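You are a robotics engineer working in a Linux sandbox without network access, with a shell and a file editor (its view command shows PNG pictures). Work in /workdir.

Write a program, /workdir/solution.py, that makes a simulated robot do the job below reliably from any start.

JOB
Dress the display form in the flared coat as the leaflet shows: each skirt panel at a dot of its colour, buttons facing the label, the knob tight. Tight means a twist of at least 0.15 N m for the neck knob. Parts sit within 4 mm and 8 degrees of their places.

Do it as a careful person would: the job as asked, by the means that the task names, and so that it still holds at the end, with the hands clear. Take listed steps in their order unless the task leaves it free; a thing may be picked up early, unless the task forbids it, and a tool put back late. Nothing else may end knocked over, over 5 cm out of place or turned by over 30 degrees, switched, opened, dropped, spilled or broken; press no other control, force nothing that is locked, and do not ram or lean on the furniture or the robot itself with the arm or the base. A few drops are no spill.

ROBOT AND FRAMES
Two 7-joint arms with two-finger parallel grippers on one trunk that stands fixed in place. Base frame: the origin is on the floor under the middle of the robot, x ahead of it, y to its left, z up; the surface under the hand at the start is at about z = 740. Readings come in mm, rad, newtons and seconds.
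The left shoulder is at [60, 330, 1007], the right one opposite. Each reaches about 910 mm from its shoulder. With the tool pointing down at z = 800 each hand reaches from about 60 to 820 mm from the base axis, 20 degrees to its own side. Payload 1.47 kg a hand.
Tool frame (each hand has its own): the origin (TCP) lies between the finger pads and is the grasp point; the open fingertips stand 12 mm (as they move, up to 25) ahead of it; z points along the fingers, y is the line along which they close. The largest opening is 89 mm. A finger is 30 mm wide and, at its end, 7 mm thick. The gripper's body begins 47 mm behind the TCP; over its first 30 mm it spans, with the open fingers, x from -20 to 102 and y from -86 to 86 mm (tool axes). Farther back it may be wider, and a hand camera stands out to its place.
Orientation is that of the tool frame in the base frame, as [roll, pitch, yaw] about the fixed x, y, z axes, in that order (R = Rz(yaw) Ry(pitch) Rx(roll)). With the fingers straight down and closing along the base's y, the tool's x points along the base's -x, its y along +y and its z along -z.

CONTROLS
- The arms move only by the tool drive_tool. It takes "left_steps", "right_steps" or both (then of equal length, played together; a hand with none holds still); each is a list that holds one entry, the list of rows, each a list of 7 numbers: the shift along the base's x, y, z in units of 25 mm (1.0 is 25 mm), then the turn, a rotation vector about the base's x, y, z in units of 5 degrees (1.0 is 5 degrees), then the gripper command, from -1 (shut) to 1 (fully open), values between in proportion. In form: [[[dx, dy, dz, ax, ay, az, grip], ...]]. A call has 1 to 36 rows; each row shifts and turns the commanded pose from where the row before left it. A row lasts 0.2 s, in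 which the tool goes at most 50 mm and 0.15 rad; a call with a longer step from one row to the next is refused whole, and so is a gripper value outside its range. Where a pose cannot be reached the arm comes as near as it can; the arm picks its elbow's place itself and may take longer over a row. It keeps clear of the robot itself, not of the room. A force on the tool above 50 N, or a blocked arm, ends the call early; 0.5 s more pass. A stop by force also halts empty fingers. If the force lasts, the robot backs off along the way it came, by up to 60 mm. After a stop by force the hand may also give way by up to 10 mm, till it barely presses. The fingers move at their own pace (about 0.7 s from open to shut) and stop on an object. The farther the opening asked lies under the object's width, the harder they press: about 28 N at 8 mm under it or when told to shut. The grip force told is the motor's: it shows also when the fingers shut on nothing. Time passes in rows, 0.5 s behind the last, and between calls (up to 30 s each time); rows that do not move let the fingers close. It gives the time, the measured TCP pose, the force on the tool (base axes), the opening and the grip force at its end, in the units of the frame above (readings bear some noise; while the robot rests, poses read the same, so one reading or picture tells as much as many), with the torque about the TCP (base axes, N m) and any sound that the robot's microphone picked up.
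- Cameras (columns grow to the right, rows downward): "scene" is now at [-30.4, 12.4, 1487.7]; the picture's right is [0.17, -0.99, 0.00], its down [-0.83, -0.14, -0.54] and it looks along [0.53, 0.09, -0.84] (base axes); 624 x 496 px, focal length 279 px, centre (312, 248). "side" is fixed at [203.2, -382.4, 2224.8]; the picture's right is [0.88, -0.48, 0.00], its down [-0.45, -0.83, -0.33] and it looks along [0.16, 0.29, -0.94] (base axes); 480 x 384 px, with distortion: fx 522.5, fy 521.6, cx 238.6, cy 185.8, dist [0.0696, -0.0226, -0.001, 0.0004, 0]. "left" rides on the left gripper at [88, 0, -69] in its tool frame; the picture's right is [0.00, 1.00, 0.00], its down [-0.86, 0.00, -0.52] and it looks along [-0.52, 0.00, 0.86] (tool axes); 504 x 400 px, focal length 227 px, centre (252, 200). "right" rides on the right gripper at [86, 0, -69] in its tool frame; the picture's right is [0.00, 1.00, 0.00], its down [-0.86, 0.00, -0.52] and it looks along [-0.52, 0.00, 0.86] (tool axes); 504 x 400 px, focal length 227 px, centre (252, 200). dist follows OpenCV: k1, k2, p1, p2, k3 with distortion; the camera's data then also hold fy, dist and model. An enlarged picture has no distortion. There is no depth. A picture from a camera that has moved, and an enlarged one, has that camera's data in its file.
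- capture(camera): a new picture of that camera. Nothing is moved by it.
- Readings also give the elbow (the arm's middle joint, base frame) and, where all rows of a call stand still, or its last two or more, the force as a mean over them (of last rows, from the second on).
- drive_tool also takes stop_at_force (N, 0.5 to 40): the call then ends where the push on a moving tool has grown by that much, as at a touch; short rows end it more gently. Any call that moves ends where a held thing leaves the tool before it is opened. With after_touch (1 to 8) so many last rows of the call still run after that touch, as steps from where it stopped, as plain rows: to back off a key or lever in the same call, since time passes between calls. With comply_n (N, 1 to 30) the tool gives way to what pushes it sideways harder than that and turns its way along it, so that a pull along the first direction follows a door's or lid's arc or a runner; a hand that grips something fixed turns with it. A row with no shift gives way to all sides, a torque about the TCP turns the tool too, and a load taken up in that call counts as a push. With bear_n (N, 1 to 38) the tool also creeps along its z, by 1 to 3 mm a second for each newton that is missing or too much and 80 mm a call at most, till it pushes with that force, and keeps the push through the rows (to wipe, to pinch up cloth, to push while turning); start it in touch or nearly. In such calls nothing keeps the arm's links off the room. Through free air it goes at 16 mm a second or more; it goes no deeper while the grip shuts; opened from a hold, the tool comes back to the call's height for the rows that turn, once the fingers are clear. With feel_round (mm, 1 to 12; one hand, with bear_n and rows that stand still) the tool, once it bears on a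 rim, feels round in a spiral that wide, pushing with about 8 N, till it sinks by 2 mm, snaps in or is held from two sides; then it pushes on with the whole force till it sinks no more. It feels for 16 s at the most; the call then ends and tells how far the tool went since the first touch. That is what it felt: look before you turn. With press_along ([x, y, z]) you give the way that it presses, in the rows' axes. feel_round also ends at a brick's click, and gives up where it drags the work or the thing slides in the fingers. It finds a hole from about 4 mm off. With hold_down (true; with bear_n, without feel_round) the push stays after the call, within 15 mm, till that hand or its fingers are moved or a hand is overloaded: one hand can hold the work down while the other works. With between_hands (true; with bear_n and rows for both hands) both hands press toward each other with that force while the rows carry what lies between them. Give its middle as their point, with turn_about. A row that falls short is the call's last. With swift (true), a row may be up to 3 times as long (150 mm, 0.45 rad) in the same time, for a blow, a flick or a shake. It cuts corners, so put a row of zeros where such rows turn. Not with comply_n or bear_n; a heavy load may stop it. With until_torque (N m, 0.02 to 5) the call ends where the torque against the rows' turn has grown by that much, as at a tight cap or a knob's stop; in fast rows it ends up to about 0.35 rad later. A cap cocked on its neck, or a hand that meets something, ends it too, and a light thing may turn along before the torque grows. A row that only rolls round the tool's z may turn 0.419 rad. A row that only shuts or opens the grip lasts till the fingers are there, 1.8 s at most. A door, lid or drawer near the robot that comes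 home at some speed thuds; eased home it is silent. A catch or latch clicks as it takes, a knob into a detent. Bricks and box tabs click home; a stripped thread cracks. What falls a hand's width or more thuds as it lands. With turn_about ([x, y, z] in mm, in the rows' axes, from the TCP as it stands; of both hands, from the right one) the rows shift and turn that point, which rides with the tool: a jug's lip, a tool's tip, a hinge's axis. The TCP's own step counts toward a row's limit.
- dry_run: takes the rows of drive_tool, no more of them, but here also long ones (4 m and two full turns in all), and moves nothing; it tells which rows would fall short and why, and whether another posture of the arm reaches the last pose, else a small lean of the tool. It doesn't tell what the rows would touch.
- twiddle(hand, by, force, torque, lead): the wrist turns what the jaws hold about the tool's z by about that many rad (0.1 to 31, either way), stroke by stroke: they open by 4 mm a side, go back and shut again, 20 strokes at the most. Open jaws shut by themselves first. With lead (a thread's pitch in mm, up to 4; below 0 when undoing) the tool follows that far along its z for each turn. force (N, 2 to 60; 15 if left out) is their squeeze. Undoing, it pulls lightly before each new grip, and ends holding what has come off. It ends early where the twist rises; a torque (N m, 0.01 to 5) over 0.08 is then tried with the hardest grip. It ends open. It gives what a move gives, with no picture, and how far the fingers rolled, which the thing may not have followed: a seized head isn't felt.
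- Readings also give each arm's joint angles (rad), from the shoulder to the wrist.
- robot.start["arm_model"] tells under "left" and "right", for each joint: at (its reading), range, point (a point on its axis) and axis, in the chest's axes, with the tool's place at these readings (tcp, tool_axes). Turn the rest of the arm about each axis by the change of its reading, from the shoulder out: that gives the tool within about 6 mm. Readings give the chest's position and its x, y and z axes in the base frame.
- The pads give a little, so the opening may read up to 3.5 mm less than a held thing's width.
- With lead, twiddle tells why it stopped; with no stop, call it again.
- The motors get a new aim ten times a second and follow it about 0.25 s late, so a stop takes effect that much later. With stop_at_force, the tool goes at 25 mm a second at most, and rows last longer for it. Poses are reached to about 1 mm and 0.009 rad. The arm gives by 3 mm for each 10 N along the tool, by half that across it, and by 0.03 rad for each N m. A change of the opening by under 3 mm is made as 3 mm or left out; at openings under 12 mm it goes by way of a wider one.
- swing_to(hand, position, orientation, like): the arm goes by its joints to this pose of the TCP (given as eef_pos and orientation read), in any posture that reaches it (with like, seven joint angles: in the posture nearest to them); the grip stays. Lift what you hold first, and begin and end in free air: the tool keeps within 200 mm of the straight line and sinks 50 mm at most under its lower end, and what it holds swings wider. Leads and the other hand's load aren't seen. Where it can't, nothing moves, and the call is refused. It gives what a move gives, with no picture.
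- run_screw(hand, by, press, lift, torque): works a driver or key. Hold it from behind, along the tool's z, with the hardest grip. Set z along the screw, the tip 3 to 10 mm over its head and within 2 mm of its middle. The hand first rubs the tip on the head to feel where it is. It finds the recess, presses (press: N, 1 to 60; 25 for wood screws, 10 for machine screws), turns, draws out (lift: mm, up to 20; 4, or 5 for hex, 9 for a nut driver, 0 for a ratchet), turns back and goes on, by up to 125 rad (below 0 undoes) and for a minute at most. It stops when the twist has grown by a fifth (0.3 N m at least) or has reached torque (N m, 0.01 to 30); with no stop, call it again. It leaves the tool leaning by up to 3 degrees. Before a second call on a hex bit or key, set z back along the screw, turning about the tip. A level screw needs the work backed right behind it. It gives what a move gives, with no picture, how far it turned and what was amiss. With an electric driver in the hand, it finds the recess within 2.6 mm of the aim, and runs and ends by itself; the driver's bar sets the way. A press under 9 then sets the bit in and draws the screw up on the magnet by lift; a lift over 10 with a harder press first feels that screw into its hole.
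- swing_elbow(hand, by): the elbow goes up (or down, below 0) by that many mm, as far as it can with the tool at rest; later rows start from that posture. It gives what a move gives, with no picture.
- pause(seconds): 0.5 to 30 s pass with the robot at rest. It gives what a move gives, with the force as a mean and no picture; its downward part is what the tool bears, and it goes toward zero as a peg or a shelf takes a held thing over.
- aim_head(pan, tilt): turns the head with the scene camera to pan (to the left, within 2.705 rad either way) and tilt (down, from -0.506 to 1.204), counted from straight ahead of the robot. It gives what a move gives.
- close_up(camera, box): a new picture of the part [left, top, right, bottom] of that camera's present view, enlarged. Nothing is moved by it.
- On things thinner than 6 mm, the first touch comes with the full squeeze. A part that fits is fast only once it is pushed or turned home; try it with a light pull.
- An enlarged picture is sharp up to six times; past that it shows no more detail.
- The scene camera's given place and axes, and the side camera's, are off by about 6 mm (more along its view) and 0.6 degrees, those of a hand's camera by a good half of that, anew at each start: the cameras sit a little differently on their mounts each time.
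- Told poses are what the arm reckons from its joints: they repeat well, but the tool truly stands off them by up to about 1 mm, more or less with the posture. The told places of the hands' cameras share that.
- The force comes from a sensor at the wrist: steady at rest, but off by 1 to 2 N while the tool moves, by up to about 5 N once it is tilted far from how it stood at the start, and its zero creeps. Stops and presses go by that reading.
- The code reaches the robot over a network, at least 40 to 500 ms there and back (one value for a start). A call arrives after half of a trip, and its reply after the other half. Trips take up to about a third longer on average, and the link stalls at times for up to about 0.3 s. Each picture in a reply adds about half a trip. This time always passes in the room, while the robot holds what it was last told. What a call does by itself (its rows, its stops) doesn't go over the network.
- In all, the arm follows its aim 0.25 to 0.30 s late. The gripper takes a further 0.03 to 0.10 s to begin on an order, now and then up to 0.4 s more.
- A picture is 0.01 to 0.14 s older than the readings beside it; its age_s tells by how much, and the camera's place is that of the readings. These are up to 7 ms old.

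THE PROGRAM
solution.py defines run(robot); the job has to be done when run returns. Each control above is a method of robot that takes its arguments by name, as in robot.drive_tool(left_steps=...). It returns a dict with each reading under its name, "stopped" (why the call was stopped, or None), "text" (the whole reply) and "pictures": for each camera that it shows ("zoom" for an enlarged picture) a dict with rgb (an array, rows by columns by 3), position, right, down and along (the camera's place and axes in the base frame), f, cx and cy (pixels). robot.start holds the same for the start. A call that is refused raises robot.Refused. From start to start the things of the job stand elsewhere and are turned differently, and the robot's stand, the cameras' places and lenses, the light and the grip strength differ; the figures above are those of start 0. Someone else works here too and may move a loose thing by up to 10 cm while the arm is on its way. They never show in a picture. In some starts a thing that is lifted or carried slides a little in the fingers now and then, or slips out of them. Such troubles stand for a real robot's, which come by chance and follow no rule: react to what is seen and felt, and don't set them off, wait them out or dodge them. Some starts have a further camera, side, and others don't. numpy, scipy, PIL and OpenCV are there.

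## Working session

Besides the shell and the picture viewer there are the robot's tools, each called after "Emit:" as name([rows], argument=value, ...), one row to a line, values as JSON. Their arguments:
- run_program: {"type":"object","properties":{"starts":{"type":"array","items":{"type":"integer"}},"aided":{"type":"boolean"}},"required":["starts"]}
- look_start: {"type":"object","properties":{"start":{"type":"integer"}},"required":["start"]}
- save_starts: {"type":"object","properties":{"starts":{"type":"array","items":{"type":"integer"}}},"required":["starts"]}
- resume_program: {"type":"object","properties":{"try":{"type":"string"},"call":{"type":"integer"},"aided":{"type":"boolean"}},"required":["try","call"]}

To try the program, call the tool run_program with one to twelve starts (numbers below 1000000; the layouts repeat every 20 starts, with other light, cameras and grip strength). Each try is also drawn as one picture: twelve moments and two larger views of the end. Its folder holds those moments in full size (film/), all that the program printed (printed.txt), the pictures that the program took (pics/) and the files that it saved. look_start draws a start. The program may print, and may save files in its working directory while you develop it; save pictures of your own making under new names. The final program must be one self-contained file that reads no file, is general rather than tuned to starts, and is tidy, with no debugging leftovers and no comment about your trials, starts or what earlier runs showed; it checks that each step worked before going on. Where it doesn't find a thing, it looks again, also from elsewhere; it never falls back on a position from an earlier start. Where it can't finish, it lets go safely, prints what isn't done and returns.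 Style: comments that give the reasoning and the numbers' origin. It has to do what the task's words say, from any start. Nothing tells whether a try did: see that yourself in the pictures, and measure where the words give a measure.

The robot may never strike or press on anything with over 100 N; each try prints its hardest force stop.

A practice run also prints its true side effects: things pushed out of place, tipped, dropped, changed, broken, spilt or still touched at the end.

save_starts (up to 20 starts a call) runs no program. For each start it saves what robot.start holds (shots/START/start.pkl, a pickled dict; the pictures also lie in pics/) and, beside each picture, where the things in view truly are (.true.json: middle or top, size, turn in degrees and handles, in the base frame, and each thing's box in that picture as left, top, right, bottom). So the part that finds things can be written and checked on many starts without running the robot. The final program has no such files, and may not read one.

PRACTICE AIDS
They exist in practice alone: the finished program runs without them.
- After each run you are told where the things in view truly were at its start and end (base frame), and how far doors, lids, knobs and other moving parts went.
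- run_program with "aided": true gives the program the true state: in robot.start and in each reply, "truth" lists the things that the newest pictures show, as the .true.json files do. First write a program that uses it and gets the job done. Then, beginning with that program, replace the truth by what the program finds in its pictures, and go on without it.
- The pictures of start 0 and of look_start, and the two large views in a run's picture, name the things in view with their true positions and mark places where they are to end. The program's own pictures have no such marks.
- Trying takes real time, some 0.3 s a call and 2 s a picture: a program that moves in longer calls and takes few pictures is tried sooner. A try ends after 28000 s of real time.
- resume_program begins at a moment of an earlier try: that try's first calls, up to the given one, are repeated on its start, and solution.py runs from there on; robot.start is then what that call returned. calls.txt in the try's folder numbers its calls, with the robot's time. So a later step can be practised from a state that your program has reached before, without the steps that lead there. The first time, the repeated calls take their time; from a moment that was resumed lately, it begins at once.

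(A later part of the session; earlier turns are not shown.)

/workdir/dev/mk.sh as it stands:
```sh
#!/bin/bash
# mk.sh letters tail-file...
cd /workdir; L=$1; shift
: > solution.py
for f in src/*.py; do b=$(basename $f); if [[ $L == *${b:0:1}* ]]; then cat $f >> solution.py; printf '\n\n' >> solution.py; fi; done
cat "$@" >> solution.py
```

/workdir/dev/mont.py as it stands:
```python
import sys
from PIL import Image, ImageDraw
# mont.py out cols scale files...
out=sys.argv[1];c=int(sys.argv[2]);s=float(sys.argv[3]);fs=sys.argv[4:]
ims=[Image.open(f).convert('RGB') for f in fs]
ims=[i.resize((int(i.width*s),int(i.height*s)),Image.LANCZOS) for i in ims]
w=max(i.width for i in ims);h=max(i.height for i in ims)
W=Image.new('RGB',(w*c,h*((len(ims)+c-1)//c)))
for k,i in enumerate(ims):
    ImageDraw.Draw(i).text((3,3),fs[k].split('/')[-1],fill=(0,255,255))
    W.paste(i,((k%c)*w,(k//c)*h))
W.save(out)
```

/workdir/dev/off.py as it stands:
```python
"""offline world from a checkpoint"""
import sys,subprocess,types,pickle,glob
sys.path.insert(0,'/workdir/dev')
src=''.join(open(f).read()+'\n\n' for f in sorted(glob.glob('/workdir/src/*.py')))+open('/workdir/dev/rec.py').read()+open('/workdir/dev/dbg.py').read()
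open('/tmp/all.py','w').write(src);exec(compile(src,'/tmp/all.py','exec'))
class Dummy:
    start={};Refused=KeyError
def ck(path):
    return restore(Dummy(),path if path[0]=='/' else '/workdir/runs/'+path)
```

```bash
cd /workdir; cat src/h_job.py; cat dev/simall.py; ps aux | grep python | head
```

```text
# ---------------------------------------------------------------------------------------------
# The job
# ---------------------------------------------------------------------------------------------

KIT = {PANELS[RED]: 5, PANELS[PALE]: 5, BELT: 1, BODICE: 1, SLEEVE: 2, COLLAR: 1, DISC: 1, KNOB: 1}
# The leaflet's order. The coat is looked over after each stage, while its parts can still be set right.
STAGES = [(PANELS[RED],), tuple(PANELS.values()), (BELT, BODICE, SLEEVE), (SLEEVE, COLLAR, DISC, KNOB)]
HANDY = 6.0         # a plan that costs more is weighed against turning the form or laying the thing elsewhere


def pin_seat(form, face):
    return Seat(form, turn(Z, face * FACE) @ shift(19.5, 0, WAIST))


class Job(Dresser):
    def __init__(self, robot):
        super().__init__(robot)
        self.home = None        # where the form is to stand
        self.offers = 0         # how often what is in the hand may still be offered to its seat

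    def grips(self, kind):
        """A grip that has failed is tried less readily."""
        return [grip._replace(cost=grip.cost + 1.5 * self.missed.count(id(grip.T))) for grip in GRIPS[kind]]

    def seats(self, kind):
        """Each part lies on the one before: 2 mm of tabs, 12 of belt, the bodice's 82.8 to the shoulders
        and 99.8 to the top of the neck, 8.9 of disc."""
        w = self.world
        if kind in PANELS.values():
            return [pin_seat(w.form, face) for face in w.faces[kind.main]]
        if kind is SLEEVE:
            return [Seat(w.of(BODICE)[0], turn(Z, side * np.pi / 2) @ shift(30, 0, 82.8)) for side in (1, -1)]
        if kind is COLLAR:
            return [Seat(w.of(BODICE)[0], shift(z=82.8))]
        return [Seat(w.form, shift(z=WAIST + {BELT: 2, BODICE: 14, DISC: 113.8, KNOB: 122.7}[kind]))]

    def free(self, kind):
        """The seats for this kind that nothing sits in yet."""
        taken = [t.seat.T[:3, 3] for t in self.world.of(kind) if t.sits]
        return [seat for seat in self.seats(kind) if not any(np.allclose(seat.T[:3, 3], p) for p in taken)]

    def loose(self, kind):
        """Where each thing of this kind that is still to go on can be taken. One that hangs badly comes first."""
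        things = [t for t in self.world.of(kind) if not t.sits]
        return [self.sources(t) for t in [t for t in things if t.seat] or things]

    def better_turn(self, kind, cost):
        """A turn of the form after which the next panel costs clearly less than now, or None. Of those,
        the one that brings most open faces within easy reach, and if it can, the label back to the front."""
        w, form = self.world, self.world.form
        start, things, costs, options = form.T, w.things, {}, []
        form.put(self.home)
        w.things = [t for t in things if t.carrier is not form]     # each face's cost, as if it were bare
        for panel in PANELS.values():
            planner, sources = Planner(w, panel), sum(self.loose(panel), [])
            faces = [self.targets(panel, [pin_seat(form, k)]) for k in range(10)]
            plans = [planner.transfer(sources or face, face, GRIPS[panel]) for face in faces]
            costs[panel] = [plan.cost if plan else 99 for plan in plans]
        form.put(start)
        w.things = things
        for k in range(10):
            now, then = ([costs[panel][(round(yaw_of(seat.T) / FACE) + k) % 10] for seat in self.free(panel)]
                         for panel in (kind, PANELS[PALE]))
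            angle = wrap(yaw_of(self.home) + k * FACE - yaw_of(start))
            if abs(angle) > FACE / 2 and min(now) + 2 < cost:
                options.append((np.minimum(now, 10).sum() + 0.3 * np.minimum(then, 10).sum() + 0.3 * abs(angle) + 4 * (k > 0), angle))
        return min(options)[1] if options else None

    def free_spots(self, kind):
        """Spots on the mat that are as clear of everything as can be had, and near the arms."""
        w, chosen = self.world, []
        x, y = w.mat_half - kind.radius - 10
        spots = np.array([apply(w.mat, (u, v, 0)) for u in np.linspace(-x, x, 9) for v in np.linspace(-y, y, 25)])
        others = [t.distance for t in w.things if not any(map(t.rides, w.arms))]
        room = clearance(np.column_stack([spots + 12 * Z, np.full(len(spots), kind.radius)])[:, None], others)
        cost = np.hypot(spots[:, 0] - 430, 0.5 * (np.abs(spots[:, 1]) - 120)) + 6 * np.clip(40 - room, 0, None)
        for p in spots[np.argsort(cost)]:
            if len(chosen) < 4 and all(np.linalg.norm(p - c) > 110 for c in chosen):
                chosen.append(p)
        return chosen

    def places(self, thing):
        """Places to lay a thing down: the way up that it came in the kit, tilted so that it tips into that
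        way, or else as it is. Each has a cost, which holds if no way is known from there to the seat."""
        kind, obstacles = thing.kind, self.world.obstacles(but=thing)[2:]
        rests, spots = [(kind.rests[0], 14)], self.free_spots(kind)
        if kind.lying(thing.T) is not kind.rests[0]:
            rests += [(T, 2 + i) for i, T in enumerate(kind.tips)] + [(kind.lying(thing.T), 25)]
        for rest, cost in rests:
            for p in spots:
                poses = [pose(p) @ turn(Z, a * DEG) @ rest for a in range(0, 360, 45)]
                hull = np.column_stack([kind.hull, np.zeros(len(kind.hull))])
                around = [Stop(U, [shift(z=45) @ U]) for U in poses if clearance(placed(hull, U), obstacles) > 10]
                for stops in [around] if kind.period == 0 else [[stop] for stop in around]:
                    yield stops, cost

    def relay(self, planner, thing, targets, first_leg):
        """The cheapest first leg to a place from which the thing can go to its seat, with the cost of both."""
        best = None
        for count, (stops, cost) in enumerate(self.places(thing)):
            if first := first_leg(stops):
                second = planner.transfer(stops, targets, GRIPS[thing.kind])
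                cost = first.cost + 2 + (second.cost if second else cost)
                best = first._replace(cost=cost) if best is None or cost < best.cost else best
            if best and best.cost < HANDY + count / 8:
                break
        return best

    def fetch(self, kind):
        """Takes up the next thing. The one that is hardest to bring goes first, while it has most choice."""
        planner, grips = Planner(self.world, kind), self.grips(kind)
        targets, loose = self.targets(kind, self.free(kind)), self.loose(kind)
        plans = [plan for sources in loose if (plan := planner.transfer(sources, targets, grips))]
        plan = max((p for p in plans if p.cost < HANDY), key=lambda p: p.cost, default=None)
        if plan is None:
            plan = min(plans, key=lambda p: p.cost, default=None)
            cost = plan.cost if plan else 50
            if kind in PANELS.values() and (angle := self.better_turn(kind, cost)) is not None:
                return self.move_form(angle, self.home[:3, 3])
            other = self.relay(planner, loose[0][0].thing, targets, lambda stops: planner.transfer(loose[0], stops, grips))
            plan = other if other and other.cost < cost else plan
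        if plan is None:
            raise Astray(loose[0][0].thing)     # it may not lie as it seemed to
        self.offers = 2 if plan.leave.stop.tag else 0
        thing = plan.take.stop.thing
        if kind is KNOB and thing.seat:
            if self.reach(plan.take):
                self.screw(plan.take, thing)
        elif self.clasp(plan.take):
            self.lift(plan.take)

    def deliver(self, thing):
        """Puts a held thing on the form or, if it cannot go there as it is held, lays it down."""
        w, arm, kind, planner = self.world, thing.carrier, thing.kind, Planner(self.world, thing.kind)
        self.check_hold(arm, thing)
        self.check_hold(arm, thing, self.views(arm, thing.corners))
        # A way that was just within reach for the grip as planned serves for a grip very like it.
        held, targets = self.grip._replace(T=inv(thing.T) @ arm.tool), self.targets(kind, self.free(kind))
        grips = [held, self.grip] if max(gap(held.T, self.grip.T) / np.array([4, 6 * DEG])) < 1 else [held]

        def delivery(stops):
            return next(filter(None, (planner.delivery(arm, grip, stops) for grip in grips)), None)

        station = self.offers and delivery(targets)
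        if not station:
            station = self.relay(planner, thing, targets, delivery)
            if station is None:
                raise Failed(f"there is no place to lay down the {kind.name}")
            return self.lay_down(station, thing)
        self.offers -= 1
        seat, slipped = station.stop.tag, False
        arm.swing(station.q_out, w.obstacles())
        try:
            if not self.insert(station, thing):
                return self.missed.append(id(self.grip.T))
        except Astray as trouble:
            if trouble.thing is not thing:
                raise
            slipped = True      # perhaps into its seat: the look that follows tells
            thing.put(seat.base.T @ seat.T, arm)
        thing.seat = seat
        if kind is KNOB and not slipped:
            self.screw(station, thing)
        else:
            self.release(station, thing, w.form)
            thing.sits = self.inspect(arm, thing) and kind is not KNOB

    # --- when something has gone wrong

    def held(self):
        return next((t for t in self.world.things if t.carrier in self.world.arms), None)

    def back_off(self, arm):
        """Draws a hand that is close to something back along its fingers."""
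        if arm.room(arm.q[None], self.world.obstacles())[0] < 15:
            arm.move(arm.tool @ shift(z=-50), speed=40, stop_at_force=10)

    def set_aside(self, thing):
        """Lowers what the hand holds onto a free spot till it touches, however it hangs, and lets go."""
        w, arm, kind = self.world, thing.carrier, thing.kind
        obstacles, options = w.obstacles(), []
        for spot in self.free_spots(kind):
            for yaw in range(0, 360, 45):
                low = pose(spot + (tip(arm.width) + 2) * Z, axes(-Z, heading(yaw * DEG)))
                if clearance(placed(hand_balls(OPEN), shift(z=5) @ low), obstacles) > 0:
                    high = shift(z=2 * kind.radius + 15) @ low
                    options += [(cost, q, low) for q, cost in arm.best_postures(high, obstacles, arm.q)
                                if arm.follow(q, [low], obstacles, arm.other.q) is not None]
        if not options:
            raise Failed(f"there is no room to put down the {kind.name}")
        _, q, low = min(options, key=lambda o: o[0])
        arm.swing(q, obstacles)
        arm.move(low, speed=15, stop_at_force=2.5)
        thing.put(thing.T)
        arm.load = np.zeros((0, 4))
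        arm.grip(arm.width + 25)
        arm.move(shift(z=2 * kind.radius) @ arm.tool, speed=50)

    def find_again(self, thing):
        """Someone has moved a thing, or it has slipped from the hand, perhaps back to where it came from."""
        w, last = self.world, thing.T
        for arm in w.arms:
            if thing.carrier is arm:
                arm.load, last = np.zeros((0, 4)), thing.rested
                arm.grip(self.grip.opening)
                thing.put(thing.T)
        if thing is not w.form:
            w.things.remove(thing)
        for arm in w.arms:
            self.back_off(arm)
        if thing is w.form:
            w.find_form_again(100)
        elif found := w.look_at(thing.kind, last):
            w.things.append(found)
        elif w.search([thing.kind], thing.middle):
            raise Failed(f"the {thing.kind.name} is not to be found again")

    def persist(self, step, done, tries):
        """Repeats a step till it is done, and makes good what goes wrong on the way."""
        failures = 0
        for _ in range(tries):
            try:
                if done():
                    return
                step()
            except Astray as trouble:
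                print(f"Looking again: {trouble}.")
                self.find_again(trouble.thing)
            except Failed as trouble:
                print(f"Trying again: {trouble}.")
                failures += 1
                for arm in self.world.arms:
                    self.back_off(arm)
                if failures % 2 == 0 and (thing := self.held()):
                    self.set_aside(thing)
                    self.find_again(thing)
        if not done():
            raise Failed("it does not come right")

    # --- the whole

    def fill(self, kind):
        self.persist(lambda: self.deliver(self.held()) if self.held() else self.fetch(kind),
                     lambda: not self.free(kind), 12 + 5 * KIT[kind])

    def working_place(self):
        """The knob is turned with the fingers straight down, and so an arm reaches 640 mm from its shoulder.
        A form that stands farther off is brought nearer, if it can be, by less than 5 cm."""
        w, start = self.world, self.world.form.T
        rim = np.column_stack([ring(100, -8), np.zeros(32)])
        others = [t.distance for t in w.things if t is not w.form]

        def cost(step):
            reach = min(np.linalg.norm((start[:3, 3] + step - arm.shoulder)[:2]) for arm in w.arms)
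            room, way = clearance(placed(rim, pose(step) @ start), others), np.linalg.norm(step)
            return (max(0, reach - 605) + 20 * max(0, reach - 636) + 0.5 * way + 20 * (way > 0)
                    + 5 * max(0, way - 45) + 5 * max(0, 25 - room) + 1000 * (room < 3))

        return pose(min((d * heading(a * DEG) for d in range(0, 90, 3) for a in range(100, 261, 5)), key=cost)) @ start

    def work(self):
        w = self.world
        w.survey()
        self.home = self.working_place()
        for kinds in STAGES:
            if kinds[0] in (PANELS[RED], BELT):
                self.persist(lambda: self.move_form(wrap(yaw_of(self.home) - yaw_of(w.form.T)), self.home[:3, 3]),
                             lambda: max(gap(w.form.T, self.home) / np.array([5, 3 * DEG])) < 1, 3)
            for _ in range(3):
                for kind in kinds:
                    self.fill(kind)
                try:
                    self.review(kinds)
                except Astray as trouble:
                    self.find_again(trouble.thing)
                if not any(map(self.free, kinds)):
                    break
            else:
                raise Failed("the parts do not stay in their places")

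    def finish(self):
        """Puts down what is still held and takes the hands clear."""
        if thing := self.held():
            self.set_aside(thing)
        for arm in self.world.arms:
            self.back_off(arm)
            self.world.park(arm)


def run(robot):
    job = Job(robot)
    for part in (job.work, job.finish):
        try:
            part()
        except (Failed, robot.Refused) as trouble:
            print(f"Given up: {trouble}.")
    counts = {kind.name: count - sum(t.sits for t in job.world.of(kind)) for kind, count in KIT.items()}
    left = ", ".join(f"{count} x {name}" for name, count in counts.items() if count)
    print(f"Not done: {left}." if left else "The form is dressed and the knob is tight.")
"""ideal-robot run of the whole plan on the 20 layouts"""
exec(open('/workdir/dev/off.py').read());print=_b.print
import json,time
class Fake:
    n=0;Refused=KeyError
    def __init__(s,n):s.start=pickle.load(open(f'/workdir/shots/{n}/start.pkl','rb'))
def truth(n):
    T={}
    for f in glob.glob(f'/workdir/shots/{n}/pics/*.true.json'):
        for t in json.load(open(f))['things']:T[(t['name'],*t['centre'])]=t
    return list(T.values())
def setq(a,q):
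    T=a.tool_at(q);now=a.rig.now;now[a.name+'_joint angles']=q;now[a.name+'_eef_pos']=T[:3,3];now[a.name+'_orientation']=Rotation.from_matrix(T[:3,:3]).as_euler('xyz');a.aim=T
def job(n):
    d=Job(Fake(n));w=d.world;tr=truth(n)
    P=np.array([t['centre'] for t in tr if 'panel' in t['name']]);F=np.array([round((P[:,0].min()+152-10)/50)*50+10,(P[:,1].min()+P[:,1].max())/2])
    w.mat=shift(F[0]-20,F[1],749);w.mat_half=np.array([178.5,438.5])
    w.form=Thing(FORM,shift(*F,765)@turn(Z,np.pi));w.things=[w.form];w.faces={RED:range(0,10,2),PALE:range(1,10,2)}
    for c,s in((RED,1),(PALE,-1)):
        for k in range(5):
            K=PANELS[c];R=K.rests[0];dd=-apply(R,(0,0,0))[:2];yaw=s*np.pi/2-np.arctan2(dd[1],dd[0])
            w.things.append(Thing(K,shift(F[0]-152+66*k,F[1]+s*213,749)@turn(Z,yaw)@R))
    rack=Thing(RACK,shift(F[0]+60,F[1]+365,749));rack.shape=RACK.bulk;w.things+=[rack]+[Thing(SLEEVE,rack.T@h) for h in HOOKS]
    for t in tr:
        K={'waist belt':BELT,'coat bodice':BODICE,'stand collar':COLLAR,'neck disc':DISC}.get(t['name'])
        if K:
            c=t['centre'];T=shift(c[0],c[1],749)@turn(Z,(t['yaw']+(90 if K is BODICE else 0))*DEG)@K.rests[1 if t['tilt']>60 else 0]
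            if t['tilt']<60:
                m=apply(T,K.middle);o=unit([w.beyond_mat(m+e)-w.beyond_mat(m) for e in np.eye(3)]);T=pose(m)@turn(np.cross(Z,o),t['tilt']*DEG)@pose(-m)@T
            w.things.append(Thing(K,w.set_down(K,T)))
    w.things.append(Thing(KNOB,w.set_down(KNOB,shift(F[0]+130,F[1]-315,749))))
    w.clutter=[Shape().loft(ring(125,740,at=(F[0]+325,F[1]+500),n=12),ring(70,815,at=(F[0]+325,F[1]+500),n=12)),
        Shape().loft(rectangle(-8,260,-214,214,0),rectangle(150,260,-214,214,260),T=shift(F[0]+225,F[1]+20,740)@turn(Z,-6*DEG))]
    for a in w.arms:setq(a,Arm.REST)
    return d,F
def ideal(d,log):
    w=d.world
    def swing(a,q,what):
        if a.route(q,w.obstacles()) is None:log.append('NOROUTE-'+what)
        setq(a,q)
    def clasp(st):
        t=st.stop.thing;a=st.arm;setq(a.other,Arm.REST);d.rig.now[a.name+'_width']=st.grip.opening;swing(a,st.q_back,'take')
        d.rig.now[a.name+'_width']=st.grip.width;setq(a,st.q_out);d.grip=st.grip;t.seat=None;t.put(a.tool@inv(st.grip.T),a);d.note_load(a,t)
        if t is not w.form:log.append(f'{t.kind.name[:2]}{a.name[0].upper()}{[i for i,h in enumerate(GRIPS[t.kind]) if h.T is st.grip.T][0]}'+('' if d.offers else '*'))
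        return True
    def leave(st,t,T,c=None):
        a=st.arm;t.put(T,c);a.load=np.zeros((0,4));setq(a,st.q_back);d.rig.now[a.name+'_width']=st.grip.opening
    def haul(st):
        T=shift(z=-6)@st.stop.way[-1];log.append(f'turn{wrap(yaw_of(T)-yaw_of(st.stop.T))/DEG:.0f}');a=st.arm;w.form.put(T);a.load=np.zeros((0,4))
        setq(a,a.follow(st.q_out,[st.stop.way[-1]@st.grip.T@st.back],[],Arm.REST));w.park(a)
    def insert(st,t):
        t.put(st.stop.tag.base.T@st.stop.tag.T,st.arm)
        if st.cost>2:log[-1]+=f'({st.cost:.0f})'
        return True
    def lay(st,t):swing(st.arm,st.q_out,'lay');leave(st,t,st.stop.T)
    def screw(st,t):leave(st,t,t.T,w.form);t.sits=True
    def again(t):raise Failed('no plan '+t.kind.name)
    d.clasp=clasp;d.lift=lambda st:0;d.haul=haul;d.insert=insert;d.lay_down=lay;d.screw=screw;d.find_again=again
    d.release=lambda st,t,c=None:leave(st,t,t.T,c);d.inspect=lambda a,t:True;d.check_hold=lambda *a:0;d.views=lambda *a:0;d.review=lambda k:0
    w.survey=lambda:0;w.find_form_again=lambda x:0;d.deliver=types.MethodType(_deliver,d);d.move_form=types.MethodType(_mf,d)
    for a in w.arms:a.swing=(lambda a:lambda q,o:swing(a,q,'swing'))(a)
g0={};exec(compile(''.join(open(f).read()+'\n\n' for f in sorted(glob.glob('/workdir/src/*.py'))),'s','exec'),g0)
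_deliver=types.FunctionType(g0['Job'].deliver.__code__,globals());_mf=types.FunctionType(g0['Job'].move_form.__code__,globals())
if __name__=='__main__':
  for n in map(int,sys.argv[1:]):
    d,F=job(n);log=[];ideal(d,log);t0=time.time()
    try:d.work()
    except Failed as e:log.append('FAILED '+str(e))
    print(n,F,round(time.time()-t0),*log,flush=True)
agent     7386  0.0  0.0   4320  2664 ?        S    16:30   0:00 grep python
```

```bash
cd /workdir; dev/mk.sh abcdefgh dev/rec.py dev/dbg.py dev/t10.py; cat dev/t10.py dev/rec.py dev/dbg.py dev/off.py; (python3 dev/simall.py 9 17 > /tmp/s2.txt 2>&1 &) ; python3 dev/simall.py 15; cat /tmp/s2.txt
```

```text
_run=run
def run(robot):_run(Recorder(robot))
import pickle,time as _time
from PIL import Image
np.set_printoptions(precision=2,suppress=True,linewidth=170)
class Recorder:
    """logs every call so that a run can be replayed offline"""
    def __init__(s,robot):
        s.r=robot;s.start=robot.start;s.Refused=robot.Refused;s.f=open('log.pkl','wb');pickle.dump(s.pack(robot.start),s.f);s.n=0
    def pack(s,r):
        r=dict(r);r['pictures']={k:{**p,'rgb':cv2.imencode('.png',p['rgb'])[1]} for k,p in r.get('pictures',{}).items()};return r
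    def __getattr__(s,name):
        def f(**k):
            s.n+=1
            try:r=getattr(s.r,name)(**k)
            except s.Refused as e:
                s.n-=1;pickle.dump((name,k,str(e)),s.f);s.f.flush();raise
            pickle.dump((name,k,s.pack(r)),s.f);s.f.flush();return r
        return f
import builtins as _b
_tr=[]
def print(*a,**k):
    if not _tr:_tr.append(open('trace.txt','w'))
    _b.print(*a,file=_tr[0],flush=True);s=' '.join(map(str,a))
    if any(w in s for w in('Trying','Given','Not done','is dressed','ASTRAY','SET ASIDE')):_b.print(s[:110],flush=True)
# dev hooks: overlays, checkpoints, timing
import os,glob
_n=[0]
def _draw(view,bodies):
    im=view.rgb.copy()
    for b,col in bodies:
        for u in view.outline(b,4)[1].round().astype(int):im[u[1],u[0]]=col
    return im
def _save(self,name,views,main):
    w=self.world;ims=[_draw(v,[(t,(0,255,255) if t in main else (0,255,0)) for t in w.things]) for v in views]
    W=np.zeros((500,sum(i.shape[1] for i in ims),3),np.uint8);x=0
    for i in ims:W[:i.shape[0],x:x+i.shape[1]]=i[:500];x+=i.shape[1]
    Image.fromarray(W).save(f'o{self.rig.robot.n:04d}_{name}.jpg',quality=88)
def _wrap(cls,name,after):
    f=getattr(cls,name)
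    def g(self,*a,**k):
        r=f(self,*a,**k);after(self,r,*a,**k);return r
    setattr(cls,name,g)
def _p(self,*a):print(f'[{self.rig.robot.n} {self.rig.now["time"]:.0f}s]',*a,flush=True)
def _tw(T):t=twist(T);t[3:]/=DEG;return t.round(1)
_refit=Dresser.refit
def refit(self,thing,views,*a,**k):
    T0=thing.T;r=_refit(self,thing,views,*a,**k)
    self._v=views
    if not getattr(self,'_rev',0) or r<.6:_p(self,'refit',thing.kind.name,round(r,2),len(views),'moved',_tw(inv(T0)@thing.T))
    if thing.carrier is None or r<.7:_save(self,'refit',views,[thing])
    return r
Dresser.refit=refit
def _sight(self,r,arm,thing,seat):
    _p(self,'  sight',_tw(inv(seat.base.T@seat.T)@thing.T),'F',arm.reading('contact_force').round(1),'w',arm.width);_save(self,'sight',self._v,[thing])
_wrap(Dresser,'sight',_sight)
def _insp(self,r,arm,thing):
    _p(self,'INSPECT',thing.kind.name,r,_tw(inv(thing.seat.base.T@thing.seat.T)@thing.T),'form',self.world.form.T[:3,3].round(1),round(yaw_of(self.world.form.T)/DEG,1));_save(self,'inspect',self._v,[thing])
_wrap(Dresser,'inspect',_insp)
def _take(self,r,st,**k):
    g=st.grip;_p(self,'take',st.stop.thing.kind.name,st.arm.name,r,'cost',round(st.cost,1),'grip',[i for i,h in enumerate(GRIPS[st.stop.thing.kind]) if h.T is g.T],'w',st.arm.width,'F',st.arm.reading('contact_force').round(1))
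_wrap(Dresser,'clasp',_take)
def _drive(self,r,*a,**k):
    if not r:print(f'[{self.rig.robot.n}]    stopped:',self.rig.now['stopped'][11:75],self.reading('contact_force').round(1),flush=True)
_wrap(Arm,'drive',_drive)
KINDS={k.name:k for k in [FORM,*PANELS.values(),BELT,BODICE,SLEEVE,RACK,COLLAR,DISC,KNOB]}
def checkpoint(d,name=''):
    w=d.world;ix=lambda c:None if c is None else c.name if isinstance(c,Arm) else w.things.index(c)
    S=dict(things=[(t.kind.name,t.T,ix(t.carrier),t.seat and (ix(t.seat.base),t.seat.T)) for t in w.things],clutter=[c.__dict__ for c in w.clutter],
      w={k:getattr(w,k) for k in('table','mat','mat_half','casts','faces')},scene=w.scene_camera.prior,arms={a.name:(a.mount.T,a.order,a.load,a.aim) for a in w.arms},
      start=Recorder.pack(None,d.rig.robot.start),now={k:v for k,v in d.rig.now.items() if k!='pictures'},extra={k:v for k,v in d.__dict__.items() if isinstance(v,np.ndarray)})
    pickle.dump(S,open(f'ck{d.rig.robot.n:04d}.pkl','wb'));_p(d,'checkpoint',name,round(_time.time()-_T0))
def restore(robot,path):
    S=pickle.load(open(path,'rb'));st=S['start'];st['pictures']={k:{**p,'rgb':cv2.imdecode(p['rgb'],1)} for k,p in st['pictures'].items()}
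    live=robot.start;robot.start=st;robot.n=int(path[-8:-4]);d=Job(robot);w=d.world;d.rig.now.update(S['now']);d.rig.now.update({k:v for k,v in live.items() if k!='pictures'})
    w.__dict__.update(S['w']);d.__dict__.update(S['extra']);w.scene_camera=Link(S['scene']);w.clutter=[]
    for c in S['clutter']:s=Shape();s.__dict__.update(c);w.clutter.append(s)
    for a in w.arms:m,a.order,a.load,a.aim=S['arms'][a.name];a.mount=Link(m)
    w.things=[Thing(KINDS[k],T) for k,T,_,_ in S['things']];w.form=w.things[0]
    for t,(k,T,c,seat) in zip(w.things,S['things']):
        if c is not None:t.put(T,d.rig.arms[c] if isinstance(c,str) else w.things[c])
        if c==0:t.loosen(SETTLED,T)
        if seat:t.seat=Seat(w.things[seat[0]],seat[1]);t.sits=True
        if t.kind is RACK:t.shape=RACK.bulk
    return d
_T0=_time.time()

def _ck(self,r,*a):
    if not any(len(a.load) for a in self.world.arms):checkpoint(self)
_wrap(Job,'deliver',_ck)
_wrap(Job,'move_form',lambda self,r,a,p:_p(self,'FORM turned',round(a/DEG),self.world.form.T[:3,3].round(1),round(yaw_of(self.world.form.T)/DEG,1)))
_wrap(Job,'lay_down',lambda self,r,st,t:_p(self,'LAID',t.kind.name,t.middle.round(0),t.carrier))
_wrap(World,'survey',lambda self,r:print('survey',[(t.kind.name[:5],*t.middle.round(0).tolist()) for t in self.things if t.kind not in PANELS.values()],round(_time.time()-_T0)))
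_fa=Job.find_again
def find_again(self,t):
    _p(self,'ASTRAY',t.kind.name,t.middle.round(0),t.carrier and getattr(t.carrier,'name','on form'));checkpoint(self);_fa(self,t)
    n=self.world.things[-1];_p(self,'FOUND',n.kind.name,n.middle.round(0),'up',n.T[2,:3].round(2));checkpoint(self)
Job.find_again=find_again
_sw=Arm.swing
def swing(self,goal,obs):
    q=self.q;_sw(self,goal,obs)
    if len(self.load):print('   carried: strays(direct)',round(self.strays(q,goal)),'dq',np.abs(goal-q).sum().round(1))
Arm.swing=swing
def _off(self,r,thing,views):
    if getattr(self,'_rev',0):_p(self,'  review',thing.kind.name,round(r,2),_tw(inv(thing.seat.base.T@thing.seat.T)@thing.T),len(views))
_wrap(Dresser,'off_seat',_off)
_rv=Dresser.review
def review(self,kinds):
    self._rev=1
    try:_rv(self,kinds)
    finally:self._rev=0
    _save(self,'review',self._v,[]);checkpoint(self,'review')
Dresser.review=review
_call=Rig.call
def call(self,c,**k):
    r=_call(self,c,**k)
    if c=='twiddle':print(f'[{self.robot.n}] twiddle',k['by'],r['fingers rolled'],r['strokes'],r['stopped'],r[k['hand']+'_eef_pos'],flush=True)
    return r
Rig.call=call
_wrap(Job,'set_aside',lambda self,r,t:_p(self,'SET ASIDE',t.kind.name))
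def _sl(self,r,s):
    t=s.things[0];print(f'[{self.rig.robot.n}] second look',t.kind.name,round(s.merit,2),t.middle.round(0),t.T[2,:3].round(2),'->',r and (r.middle.round(0),r.T[2,:3].round(2)),self._m[-1:],len(self._m))
    if r:_save(types.SimpleNamespace(world=types.SimpleNamespace(things=self.things+[r]),rig=self.rig),'second',self._vs,[r])
import types
_me=World.merit
def merit(self,thing,views,doubt,free=None):
    r=_me(self,thing,views,doubt,free);self._vs=views
    if len(views)==1:self._m=[]
    else:self._m=sorted(getattr(self,'_m',[])+[round(r,2)])
    return r
World.merit=merit
_wrap(World,'second_look',_sl)
"""offline world from a checkpoint"""
import sys,subprocess,types,pickle,glob
sys.path.insert(0,'/workdir/dev')
src=''.join(open(f).read()+'\n\n' for f in sorted(glob.glob('/workdir/src/*.py')))+open('/workdir/dev/rec.py').read()+open('/workdir/dev/dbg.py').read()
open('/tmp/all.py','w').write(src);exec(compile(src,'/tmp/all.py','exec'))
class Dummy:
    start={};Refused=KeyError
def ck(path):
    return restore(Dummy(),path if path[0]=='/' else '/workdir/runs/'+path)
Looking again: the bodice has gone astray.
15 [560.  60.] 35 reL0 reL0 reL1 turn144 reL0 reL0 turn-144 crL0 crR0 crL0 crR0 turn-72 crR0 turn72 beR0 FAILED no plan bodice
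```

```bash
cd /workdir; cat src/b_vision.py; sed -n 95,112p src/d_arm.py
```

```text
# ---------------------------------------------------------------------------------------------
# Measuring: the edges of a known shape are laid over the edges in the pictures
# ---------------------------------------------------------------------------------------------

def ring(rx, z, ry=None, n=32, at=(0, 0), phase=0.0):
    a = phase + 2 * np.pi * np.arange(n) / n
    return np.column_stack([at[0] + rx * np.cos(a), at[1] + (ry or rx) * np.sin(a), np.full(n, z)])


def rectangle(x0, x1, y0, y1, z):
    return np.array([[x0, y0, z], [x1, y0, z], [x1, y1, z], [x0, y1, z]], float)


def tints(rgb):
    """log(R / G) and log(G / B), which shade leaves alone, and the brightness log(G)."""
    return np.log(rgb + 4.0) @ np.array([[1, 0, 0], [-1, 1, 1], [0, -1, 0]])


# The range of each colour's tints, with the camera's cast taken off so that the mat reads MAT_TINT.
RED, GOLD, BROWN, PALE, GREEN, ANY = range(6)
TINTS = np.array([(0.45, 3, -1, 0.28, 0, 9), (-0.2, 0.7, 0.56, 3, 0, 9), (0.17, 0.48, 0.2, 0.62, 0, 9),
                  (-0.04, 0.21, 0.0, 0.38, 4.2, 9), (-0.5, -0.07, -0.1, 0.35, 0, 9), (-9, 9, -9, 9, -9, 9)])
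MAT_TINT = np.array([-0.155, 0.155, 4.45])


class Shape:
    """Convex solids, which hide what lies behind them, and the edges that a camera can see."""

    def __init__(self):
        self.solids = []
        self.edges = np.zeros((0, 13))     # two ends, the normals of both sides, sharp or not
        self.hoops = []                    # each solid's rings of corners

    def _add_edges(self, a, b, n1, n2, sharp):
        self.edges = np.vstack([self.edges, np.column_stack([a, b, n1, n2, sharp])])

    def loft(self, *rings, soft=(), T=None):
        """A convex solid skinned over rings of points. The soft rings show only as its outline."""
        P = np.array(rings if T is None else [apply(T, r) for r in rings], float)
        Q, middle = np.roll(P, -1, 1), P.mean((0, 1))
        side = unit(np.cross(Q[1:] - P[:-1], P[1:] - Q[:-1]))
        side *= np.sign(np.sum(side * (P[:-1] + Q[1:] - 2 * middle), -1, keepdims=True))
        caps = [unit(np.cross(P[k], Q[k]).sum(0)) for k in (0, -1)]
        caps = [c * np.sign(c @ (P[k, 0] - middle)) for c, k in zip(caps, (0, -1))]
        normals = np.vstack([side.reshape(-1, 3), caps])
        points = P.reshape(-1, 3)
        self.solids.append((normals, (points @ normals.T).max(0), middle,
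                            np.linalg.norm(points - middle, axis=1).max()))
        self.hoops.append(P)
        bands = [np.tile(caps[0], (P.shape[1], 1)), *side, np.tile(caps[1], (P.shape[1], 1))]
        parts = [(P[k], Q[k], bands[k], bands[k + 1], k not in soft) for k in range(len(P))]
        parts += [(P[k], P[k + 1], side[k], np.roll(side[k], 1, 0), True) for k in range(len(P) - 1)]
        for a, b, n1, n2, hard in parts:
            self._add_edges(a, b, n1, n2, hard & (np.sum(n1 * n2, 1) < np.cos(28 * DEG)))
        return self

    def box(self, x0, x1, y0, y1, z0, z1, **how):
        return self.loft(rectangle(x0, x1, y0, y1, z0), rectangle(x0, x1, y0, y1, z1), **how)

    def line(self, points, normal, closed=True):
        """A painted border or the rim of a hole, on a face with this normal."""
        a, b = np.asarray(points, float), np.roll(points, -1, 0)
        if not closed:
            a, b = a[:-1], b[:-1]
        n = np.tile(unit(normal), (len(a), 1))
        self._add_edges(a, b, n, n, np.ones(len(a)))
        return self

    def skin(self, pitch):
        """Points all over the surface, about one in each cube of that pitch."""
        points = []
        for P in self.hoops:
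            hoops = [np.broadcast_to(P[0].mean(0), P[0].shape), *P, np.broadcast_to(P[-1].mean(0), P[0].shape)]
            for a, b in zip(hoops, hoops[1:]):
                band = np.linspace(a, b, int(1.5 * np.linalg.norm(b - a, axis=1).max() / pitch) + 2)
                beside = np.roll(band, 1, 1)
                count = int(1.5 * np.linalg.norm(beside - band, axis=2).max() / pitch) + 2
                points.append(np.linspace(band, beside, count).reshape(-1, 3))
        points = np.vstack(points)
        return points[np.unique(np.round(points / pitch) @ [1e8, 1e4, 1], return_index=True)[1]]

    def distance(self, points):
        """How far points lie outside the solids, at least: the farthest of a solid's planes."""
        least = np.full(points.shape[:-1], 500.0)
        for normals, offsets, middle, radius in self.solids:
            d = np.linalg.norm(points - middle, axis=-1) - radius
            near = d < 90
            d[near] = np.maximum(d[near], (points[near] @ normals.T - offsets).max(-1, initial=-99))
            least = np.minimum(least, d)
        return least

    def hides(self, points, eye):
        """Which points are hidden from the eye. Solids shrink a little so as not to hide their own edges."""
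        hidden = np.zeros(len(points), bool)
        near = passes(np.array([(*middle, radius) for _, _, middle, radius in self.solids]), points, eye)
        for k in np.flatnonzero(near.any(0)):
            normals, offsets, _, _ = self.solids[k]
            i = np.flatnonzero(near[:, k] & ~hidden)
            room, rate = offsets - 0.08 - points[i] @ normals.T, (eye - points[i]) @ normals.T
            t = room / np.where(np.abs(rate) < 1e-9, 1e-9, rate)
            enter = np.where(rate < -1e-9, t, 0).max(1, initial=0)
            hidden[i] = enter < np.where(rate >= -1e-9, t, 1).min(1, initial=1)
        return hidden


def passes(balls, points, eye):
    """For each point and each ball (centre, radius): whether the line of sight meets the ball."""
    centres, rays = balls[:, :3] - eye, points - eye
    length = np.linalg.norm(rays, axis=1, keepdims=True)
    along = rays @ centres.T / length
    t = np.clip(along, 0, length)
    return np.sum(centres ** 2, 1) - 2 * t * along + t * t < balls[:, 3] ** 2


class Balls:
    """The robot's own parts, as far as they block a camera's sight."""

    def __init__(self, balls):
        self.balls = balls

    def hides(self, points, eye):
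        centres, radii = self.balls[:, :3] - eye, self.balls[:, 3]
        distance, hidden = np.linalg.norm(centres, axis=1), np.zeros(len(points), bool)
        for i in range(0, len(points), 4000):
            # Only balls in the cone of these rays count, and not the one round the camera itself.
            rays = unit(points[i:i + 4000] - eye)
            axis = unit(rays.mean(0))
            cone = np.arccos(np.clip(rays @ axis, -1, 1)).max() + np.arcsin(np.minimum(radii / distance, 1))
            near = (np.arccos(np.clip(unit(centres) @ axis, -1, 1)) <= cone) & (distance > radii + 15)
            hidden[i:i + 4000] = passes(self.balls[near], points[i:i + 4000], eye).any(1)
        return hidden


class Link:
    """One pose in a chain of poses. With a sigma (mm and rad, in its own axes) a fit may move it."""

    def __init__(self, T, sigma=None):
        # The rotation is squared up, or rounding errors would grow from one fit to the next.
        self.prior = self.T = pose(T[:3, 3], spin(rotvec(T)))
        self.sigma = None if sigma is None else np.repeat(sigma, 6 // len(sigma)).astype(float)
        self.spread = self.sigma


def chained(links):
    T = np.eye(4)
    for link in links:
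        T = T @ link.T
    return T


class Body:
    def __init__(self, shape, *links):
        self.shape = shape
        self.links = [k if isinstance(k, Link) else Link(k) for k in links]

    @property
    def T(self):
        return chained(self.links)


class View:
    """A picture, the chain of poses that leads to its camera, and the bodies that may block its sight."""

    def __init__(self, picture, links, blockers=(), cast=(0, 0, 0)):
        self.rgb, self.cast = picture["rgb"], cast
        self.f = picture["f"]
        self.centre = np.array([picture["cx"], picture["cy"]]) - 0.5    # pixel centres at whole numbers
        self.size = np.array(self.rgb.shape[1::-1])
        self.links, self.blockers = list(links), list(blockers)
        # The square root evens out the grain between dark and light, and lifts edges in shadow.
        smooth = cv2.GaussianBlur(16 * np.sqrt(self.rgb.astype(np.float32) + 8), (0, 0), 0.9)
        self.gx = cv2.Scharr(smooth, -1, 1, 0) / 32
        self.gy = cv2.Scharr(smooth, -1, 0, 1) / 32
        self.grain = max(0.25, float(np.median(np.linalg.norm(self.gx, axis=2))))

    @property
    def T(self):
        return chained(self.links)

    def project(self, points):
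        c = apply(inv(self.T), points)
        return self.f * c[..., :2] / np.maximum(c[..., 2:], 1) + self.centre

    def scale(self, point):
        """Pixels to the millimetre at a point."""
        return self.f / np.linalg.norm(point - self.T[:3, 3])

    def inside(self, pixels, border=3):
        return np.all((pixels > border) & (pixels < self.size - 1 - border), -1)

    def blocked(self, points, but=None):
        hidden = np.zeros(len(points), bool)
        for other in self.blockers:
            if other is not but:
                back = inv(other.T)
                hidden |= other.shape.hides(apply(back, points), apply(back, self.T[:3, 3]))
        return hidden

    def sample(self, points, but=None):
        """The tints at these points, and which of the points the picture shows."""
        pixels = self.project(points)
        rgb = cv2.remap(self.rgb, pixels.astype(np.float32).reshape(len(points), -1, 2), None, cv2.INTER_LINEAR)
        seen = self.inside(pixels)
        seen[seen] = ~self.blocked(points[seen], but)
        return tints(rgb).reshape(points.shape) - self.cast, seen

    def surface(self, body, points):
        """The same for points on a body, given in its axes."""
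        tint, seen = self.sample(apply(body.T, points), body)
        return tint, seen & ~body.shape.hides(points, apply(inv(body.T), self.T[:3, 3]))

    def colours(self, points, but=None):
        """How well the picture shows each of the colours at these points, and which of them it shows."""
        tint, seen = self.sample(points, but)
        margins = [(np.minimum(tint - t[0::2], t[1::2] - tint) / [0.08, 0.08, 0.4]).min(-1) for t in TINTS]
        return np.clip(0.5 + np.stack(margins, -1), 0, 1).astype(np.float32), seen

    def outline(self, body, step=6.0):
        """Points every few pixels along the body's visible edges: in the body's axes, in the picture,
        and the edge's normal there."""
        T, e = body.T, body.shape.edges
        eye = apply(inv(T), self.T[:3, 3])
        sight = unit(eye - (e[:, :3] + e[:, 3:6]) / 2)
        f1, f2 = np.sum(sight * e[:, 6:9], 1), np.sum(sight * e[:, 9:12], 1)
        ids = np.flatnonzero(((f1 > 0) != (f2 > 0)) | ((e[:, 12] > 0) & (np.minimum(f1, f2) > 0.1)))
        span = self.project(apply(T, e[ids, 3:6])) - self.project(apply(T, e[ids, :3]))
        count = np.minimum(np.linalg.norm(span, axis=1) / step + ids * 0.618 % 1, 300).astype(int)
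        along = np.concatenate([np.zeros(0)] + [(np.arange(n) + 0.5) / n for n in count if n])
        ids, span = np.repeat(ids, count), np.repeat(span, count, 0)
        points = e[ids, :3] + along[:, None] * (e[ids, 3:6] - e[ids, :3])
        world = apply(T, points)
        pixels = self.project(world)
        keep = self.inside(pixels) & (apply(inv(self.T), world)[:, 2] > 20)
        if keep.any():
            keep[keep] = ~body.shape.hides(points[keep], eye)
            keep[keep] = ~self.blocked(world[keep], body)
        return points[keep], pixels[keep], unit(span[keep]) @ [[0, 1], [-1, 0]]

    def contrast(self, pixels, normals):
        """How strongly the colour changes across each edge point, as a mean along the edge."""
        shape, total = pixels.shape[:-1], 0
        normals = np.broadcast_to(normals, pixels.shape).reshape(shape[0], -1, 2).astype(np.float32)
        pixels = pixels.reshape(shape[0], -1, 2)
        for t in (-1.5, 0, 1.5):
            at = (pixels + t * normals[..., ::-1] * [1, -1]).astype(np.float32)
            total = total + (cv2.remap(self.gx, at, None, cv2.INTER_CUBIC) * normals[..., :1]
                             + cv2.remap(self.gy, at, None, cv2.INTER_CUBIC) * normals[..., 1:])
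        return np.linalg.norm(total / 3, axis=-1).reshape(shape)

    def clarity(self, contrast):
        """0 where there is only grain, near 1 at a plain edge."""
        return np.clip(1 - 1.5 * self.grain / (contrast + 1e-6), 0, 1) ** 2

    def edges_near(self, pixels, normals, reach):
        """The nearest clear edge on each normal: its pixel and its weight."""
        offsets = np.arange(-reach - 1, reach + 1.01, 0.5)
        c = self.contrast(pixels[:, None] + offsets[:, None] * normals[:, None], normals[:, None])
        peak = (c[:, 1:-1] >= c[:, :-2]) & (c[:, 1:-1] > c[:, 2:])
        merit = peak * self.clarity(c[:, 1:-1]) * c[:, 1:-1] ** 0.4 * np.exp(-(offsets[1:-1] / reach) ** 2)
        k, i = merit.argmax(1) + 1, np.arange(len(c))
        before, top, after = c[i, k - 1], c[i, k], c[i, k + 1]
        at = offsets[k] + 0.25 * np.clip((after - before) / (2 * top - before - after + 1e-9), -1, 1)
        return pixels + at[:, None] * normals, self.clarity(top) * peak[i, k - 1]


def fit(pairs, doubt=2.0, step=6.0, free=None):
    """Moves the free links till the bodies' edges lie on those of the pictures (Gauss-Newton with
    Tukey weights). pairs holds (view, body). The search for edges narrows from doubt (mm) to two
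    pixels. Gives for each pair the share of its edge points that found an edge, and their number."""
    free = free or list({id(k): k for view, body in pairs for k in view.links + body.links
                         if k.sigma is not None}.values())
    column = {id(k): 6 * i for i, k in enumerate(free)}
    firmness = np.concatenate([k.sigma for k in free]) ** -2.0
    for reach_mm in (*np.geomspace(doubt, 0.4, 3 + int(doubt ** 0.7)), 0):
        matches = []
        for view, body in pairs:
            points, pixels, normals = view.outline(body, step)
            if len(points):
                reach = np.clip(np.ceil(reach_mm * view.scale(apply(body.T, points.mean(0)))), 2, 30)
                matches.append((points, normals, reach, *view.edges_near(pixels, normals, reach)))
            else:
                matches.append(None)
        for cut in (1.6, 1.2, 0.9, 0.8):
            H = np.diag(firmness)
            g = -firmness * np.concatenate([twist(inv(k.prior) @ k.T) for k in free])
            report = []
            for (view, body), match in zip(pairs, matches):
                if match is None:
                    report.append((0.0, 0))
                    continue
                points, normals, reach, found, weight = match
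                world, camera = apply(body.T, points), view.T
                c = apply(inv(camera), world)
                miss = np.sum((found - view.project(world)) * normals, 1)
                slope = np.column_stack([normals, -np.sum(normals * c[:, :2], 1) / c[:, 2]])
                slope = (slope * view.f / c[:, 2:]) @ camera[:3, :3].T
                J = np.zeros((len(points), len(g)))
                for sign, links in ((1, body.links), (-1, view.links)):
                    F = np.eye(4)
                    for k in links:
                        F = F @ k.T
                        if id(k) in column:
                            s = sign * slope @ F[:3, :3]
                            J[:, column[id(k)]:column[id(k)] + 6] += np.hstack(
                                [s, np.cross(apply(inv(F), world), s)])
                # An edge point is good to about 0.7 px, and the shapes to about 0.2 mm.
                variance = 0.7 ** 2 + (0.2 * view.f / c[:, 2]) ** 2
                w = weight * np.clip(1 - (miss / (cut * reach)) ** 2, 0, 1) ** 2 / variance
                H += J.T @ (J * w[:, None])
                g += J.T @ (w * miss)
                report.append((float(np.mean((np.abs(miss) < 1.3) & (weight > 0.3))), len(points)))
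            for k, d in zip(free, np.linalg.solve(H, g).reshape(-1, 6)):
                k.T = k.T @ pose(d[:3], spin(d[3:]))
    for k, spread in zip(free, np.sqrt(np.diag(np.linalg.inv(H))).reshape(-1, 6)):
        k.spread = spread
    return report


def slide(view, body, link, doubt, step=5.0):
    """Finds the shift in the picture, up to doubt (mm), at which the body's edges agree best with it,
    and moves link by that much. This brings a rough guess into the range of fit."""
    points, pixels, normals = view.outline(body, step)
    if len(points) < 10:
        return
    pick = np.linspace(0, len(points) - 1, min(len(points), 260)).astype(int)
    pixels, normals, best = pixels[pick], normals[pick], np.zeros(2)
    reach = doubt * view.scale(apply(body.T, points.mean(0)))
    for half, pitch in ((reach, max(1.5, reach / 20)), (2.0, 0.5)):
        line = np.arange(-half, half + 0.01, pitch)
        grid = best + np.stack(np.meshgrid(line, line), -1).reshape(-1, 2)
        c = view.contrast(pixels[:, None] + grid, normals[:, None])
        best = grid[np.argmax((view.clarity(c) * np.minimum(c, 12) ** 0.5).mean(0))]
    depth = apply(inv(view.T), apply(body.T, points))[:, 2]
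    displace(view, body, link, view.T[:3, :3] @ np.r_[best / view.f / np.mean(1 / depth), 0])


def displace(view, body, link, move):
    """Shifts the body relative to the view by moving a link of either."""
    links, sign = (body.links, 1) if link in body.links else (view.links, -1)
    frame = chained(links[:links.index(link) + 1])
    link.T = link.T @ pose(sign * frame[:3, :3].T @ move)


def home_in(view, body, link, doubt):
    """Lays a large body on a picture by moving one link. Parallel edges can trap a fit that starts at
    the wrong distance, so it starts at several. Gives the share of the edges that were found."""
    start, ray, tries = link.T, unit(body.T[:3, 3] - view.T[:3, 3]), []
    for depth in np.linspace(-doubt, doubt, 2 * int(doubt / 7) + 1):
        link.T = start
        displace(view, body, link, depth * ray)
        slide(view, body, link, doubt)
        tries.append((fit([(view, body)], 3, free=[link])[0][0], link.T))
    share, link.T = max(tries, key=lambda t: t[0])
    return share


def survey_grid(centre, count, pitch):
    line = pitch * np.arange(-count, count + 1)
    return centre + np.stack([*np.meshgrid(line, line, indexing="ij"), np.zeros((len(line),) * 2)], -1)


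def colour_search(view, kind, centre, half):
    """Finds a kind of thing by its colours, within half (mm) of a spot on the ground. The picture is
    laid flat on the ground, and so is the thing's painted likeness as the camera would see it in
    each way that it can lie. Gives (score, pose) for the best place and turn of each."""
    pitch, eye = 2.5, view.T[:3, 3]

    def flat(points):
        on_ground = eye + (points - eye) * (centre[2] - eye[2]) / np.minimum(points[:, 2:] - eye[2], -30)
        return np.round((on_ground - centre)[:, :2] / pitch).astype(int)

    n, stamps = int(half / pitch), []
    for rest in kind.rests:
        upward = np.argsort(apply(rest, kind.skin)[:, 2])
        period = kind.period if rest[2, 2] > 0.99 or rest[2, 2] < -0.99 else 2 * np.pi
        for yaw in np.linspace(0, period, int(period * kind.radius / 9) + 1, endpoint=False):
            T = pose(centre) @ turn(Z, yaw) @ rest
            stamps.append((T, upward))
    reach = max(np.abs(flat(apply(T, kind.skin[::7]))).max() for T, _ in stamps) + 10
    if reach > 250:
        return []
    likeness, seen = view.colours(survey_grid(centre, n + reach, pitch))
    if any((likeness[..., c][seen] > 0.7).sum() < 8 for c in kind.marks):
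        return []
    likeness[~seen] = 0.25
    around = np.where(seen, 1 - 0.75 * likeness[..., kind.main], 0.6).astype(np.float32)
    found = []
    for T, upward in stamps:
        spots = flat(apply(T, kind.skin[upward]))
        low = spots.min(0) - 3
        stamp = np.full(spots.max(0) - low + 4, 255, np.uint8)
        stamp[tuple((spots - low).T)] = kind.colours[upward]
        body = cv2.morphologyEx(np.uint8(stamp != 255), cv2.MORPH_CLOSE, np.ones((2, 2)))
        rim = cv2.dilate(body, np.ones((7, 7))) - cv2.dilate(body, np.ones((3, 3)))
        (i, j), (h, w) = low + reach, stamp.shape
        total, weights = 0, 0
        for image, mask in [(likeness[..., c], stamp == c) for c in range(ANY)] + [(around, rim)]:
            if mask.sum() > 5:
                mean = cv2.matchTemplate(image[i:i + h + 2 * n, j:j + w + 2 * n], np.float32(mask / mask.sum()), cv2.TM_CCORR)
                total, weights = total + mask.sum() ** 0.3 * np.log(np.maximum(mean, 0.02)), weights + mask.sum() ** 0.3
        score = np.exp(total / weights)
        # What stands above the ground moves farther in the flattened picture than the thing does.
        step = pitch * (1 - 1.3 * (apply(T, kind.middle) - centre)[2] / (eye - centre)[2])
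        for u, v in np.argwhere((score > 0.4) & (score == cv2.dilate(score, np.ones((9, 9))))):
            found.append((float(score[u, v]), shift((u - n) * step, (v - n) * step) @ T))
    return found
        [(0, -5, -140, 50), (0, -42, -100, 42), (0, -70, -50, 38), (0, -60, 0, 46)],
        [(0, -5, 0, 48), (0, 18, 0, 44), (-40, 0, 5, 46), (-76, 0, 0, 46), (-76, 0, 35, 46), (-76, 0, 70, 43)])]

    def __init__(self, rig, name):
        self.rig, self.name = rig, name
        model = rig.now["arm_model"][name]
        self.side = 1 if name == "left" else -1
        self.shoulder = np.add(rig.now["chest position"], model["point"][0])
        self.limits = np.array(model["range"]).T
        self.limits[1, 3] = 2.9         # folded farther, the forearm comes too near the arm's own base
        self.signs = np.where(np.arange(7) % 2, 1.0, np.sign(model["axis"][0][2]))
        self.order = OPEN               # the opening last asked for
        self.load = np.zeros((0, 4))    # balls round what the hand holds, in the tool's axes
        self.aim = self.tool            # the pose last asked for
        self.barred = []                # postures that it has failed to reach
        self._links = [Link(np.eye(4))]
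        # The camera's mount, as the first picture tells it, good to some mm and 0.4 degrees.
        self.mount = Link(inv(self.tool) @ camera_pose(rig.now["pictures"][name]), (4.0, 0.007))
```

```bash
cd /workdir; sleep 45; cat /tmp/s2.txt; cat /tmp/pl.py; ls shots/15/pics runs | head -60; python3 dev/mont.py /tmp/m.png 2 1.2 shots/15/pics/000_scene.png shots/17/pics/000_scene.png
```

```text
exec(open('/workdir/dev/off.py').read());print=_b.print
import time
def fetch_plan(d,kind):
    out=[]
    d.clasp=lambda st:out.append(st)
    d.move_form=lambda a,p:out.append(('turn',round(a/DEG)))
    rel=d.relay
    def relay(*a):
        r=rel(*a);print('  relay',r and round(r.cost,1), r and hasattr(r,'leave') and (r.leave.stop.T[:3,3].round(),r.leave.stop.T[2,:3].round(2)));return r
    d.relay=relay
    t0=time.time()
    try:d.fetch(kind)
    except Failed as e:out.append(str(e))
    s=out[0];print(kind.name,s if not isinstance(s,Station) else (s.arm.name,round(s.cost,1),[i for i,h in enumerate(GRIPS[kind]) if h.T is s.grip.T],d.offers),round(time.time()-t0),'s')
    return s
runs:
002_start0
003_start0
004_start0
005_start0
006_start0
007_start0
007_start1
007_start10
007_start13
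007_start14
007_start15
007_start17
007_start19
007_start3
007_start5
007_start8
007_start9
008_start0
008_start14
008_start9
009_start0
010_start0
011_start0
012_start0
013_start0
014_start0
015_start0
016_start0
017_start0
018_start0
019_start0
020_start0
021_start0
022_start0
023_start20
023_start21
023_start23
023_start25
023_start28
023_start37
024_start40
024_start41
024_start43
024_start45
024_start48
024_start49
024_start54
024_start57
025_start63
025_start68
025_start69
025_start74
026_start63
026_start69
026_start81
026_start95
027_start63

shots/15/pics:
```

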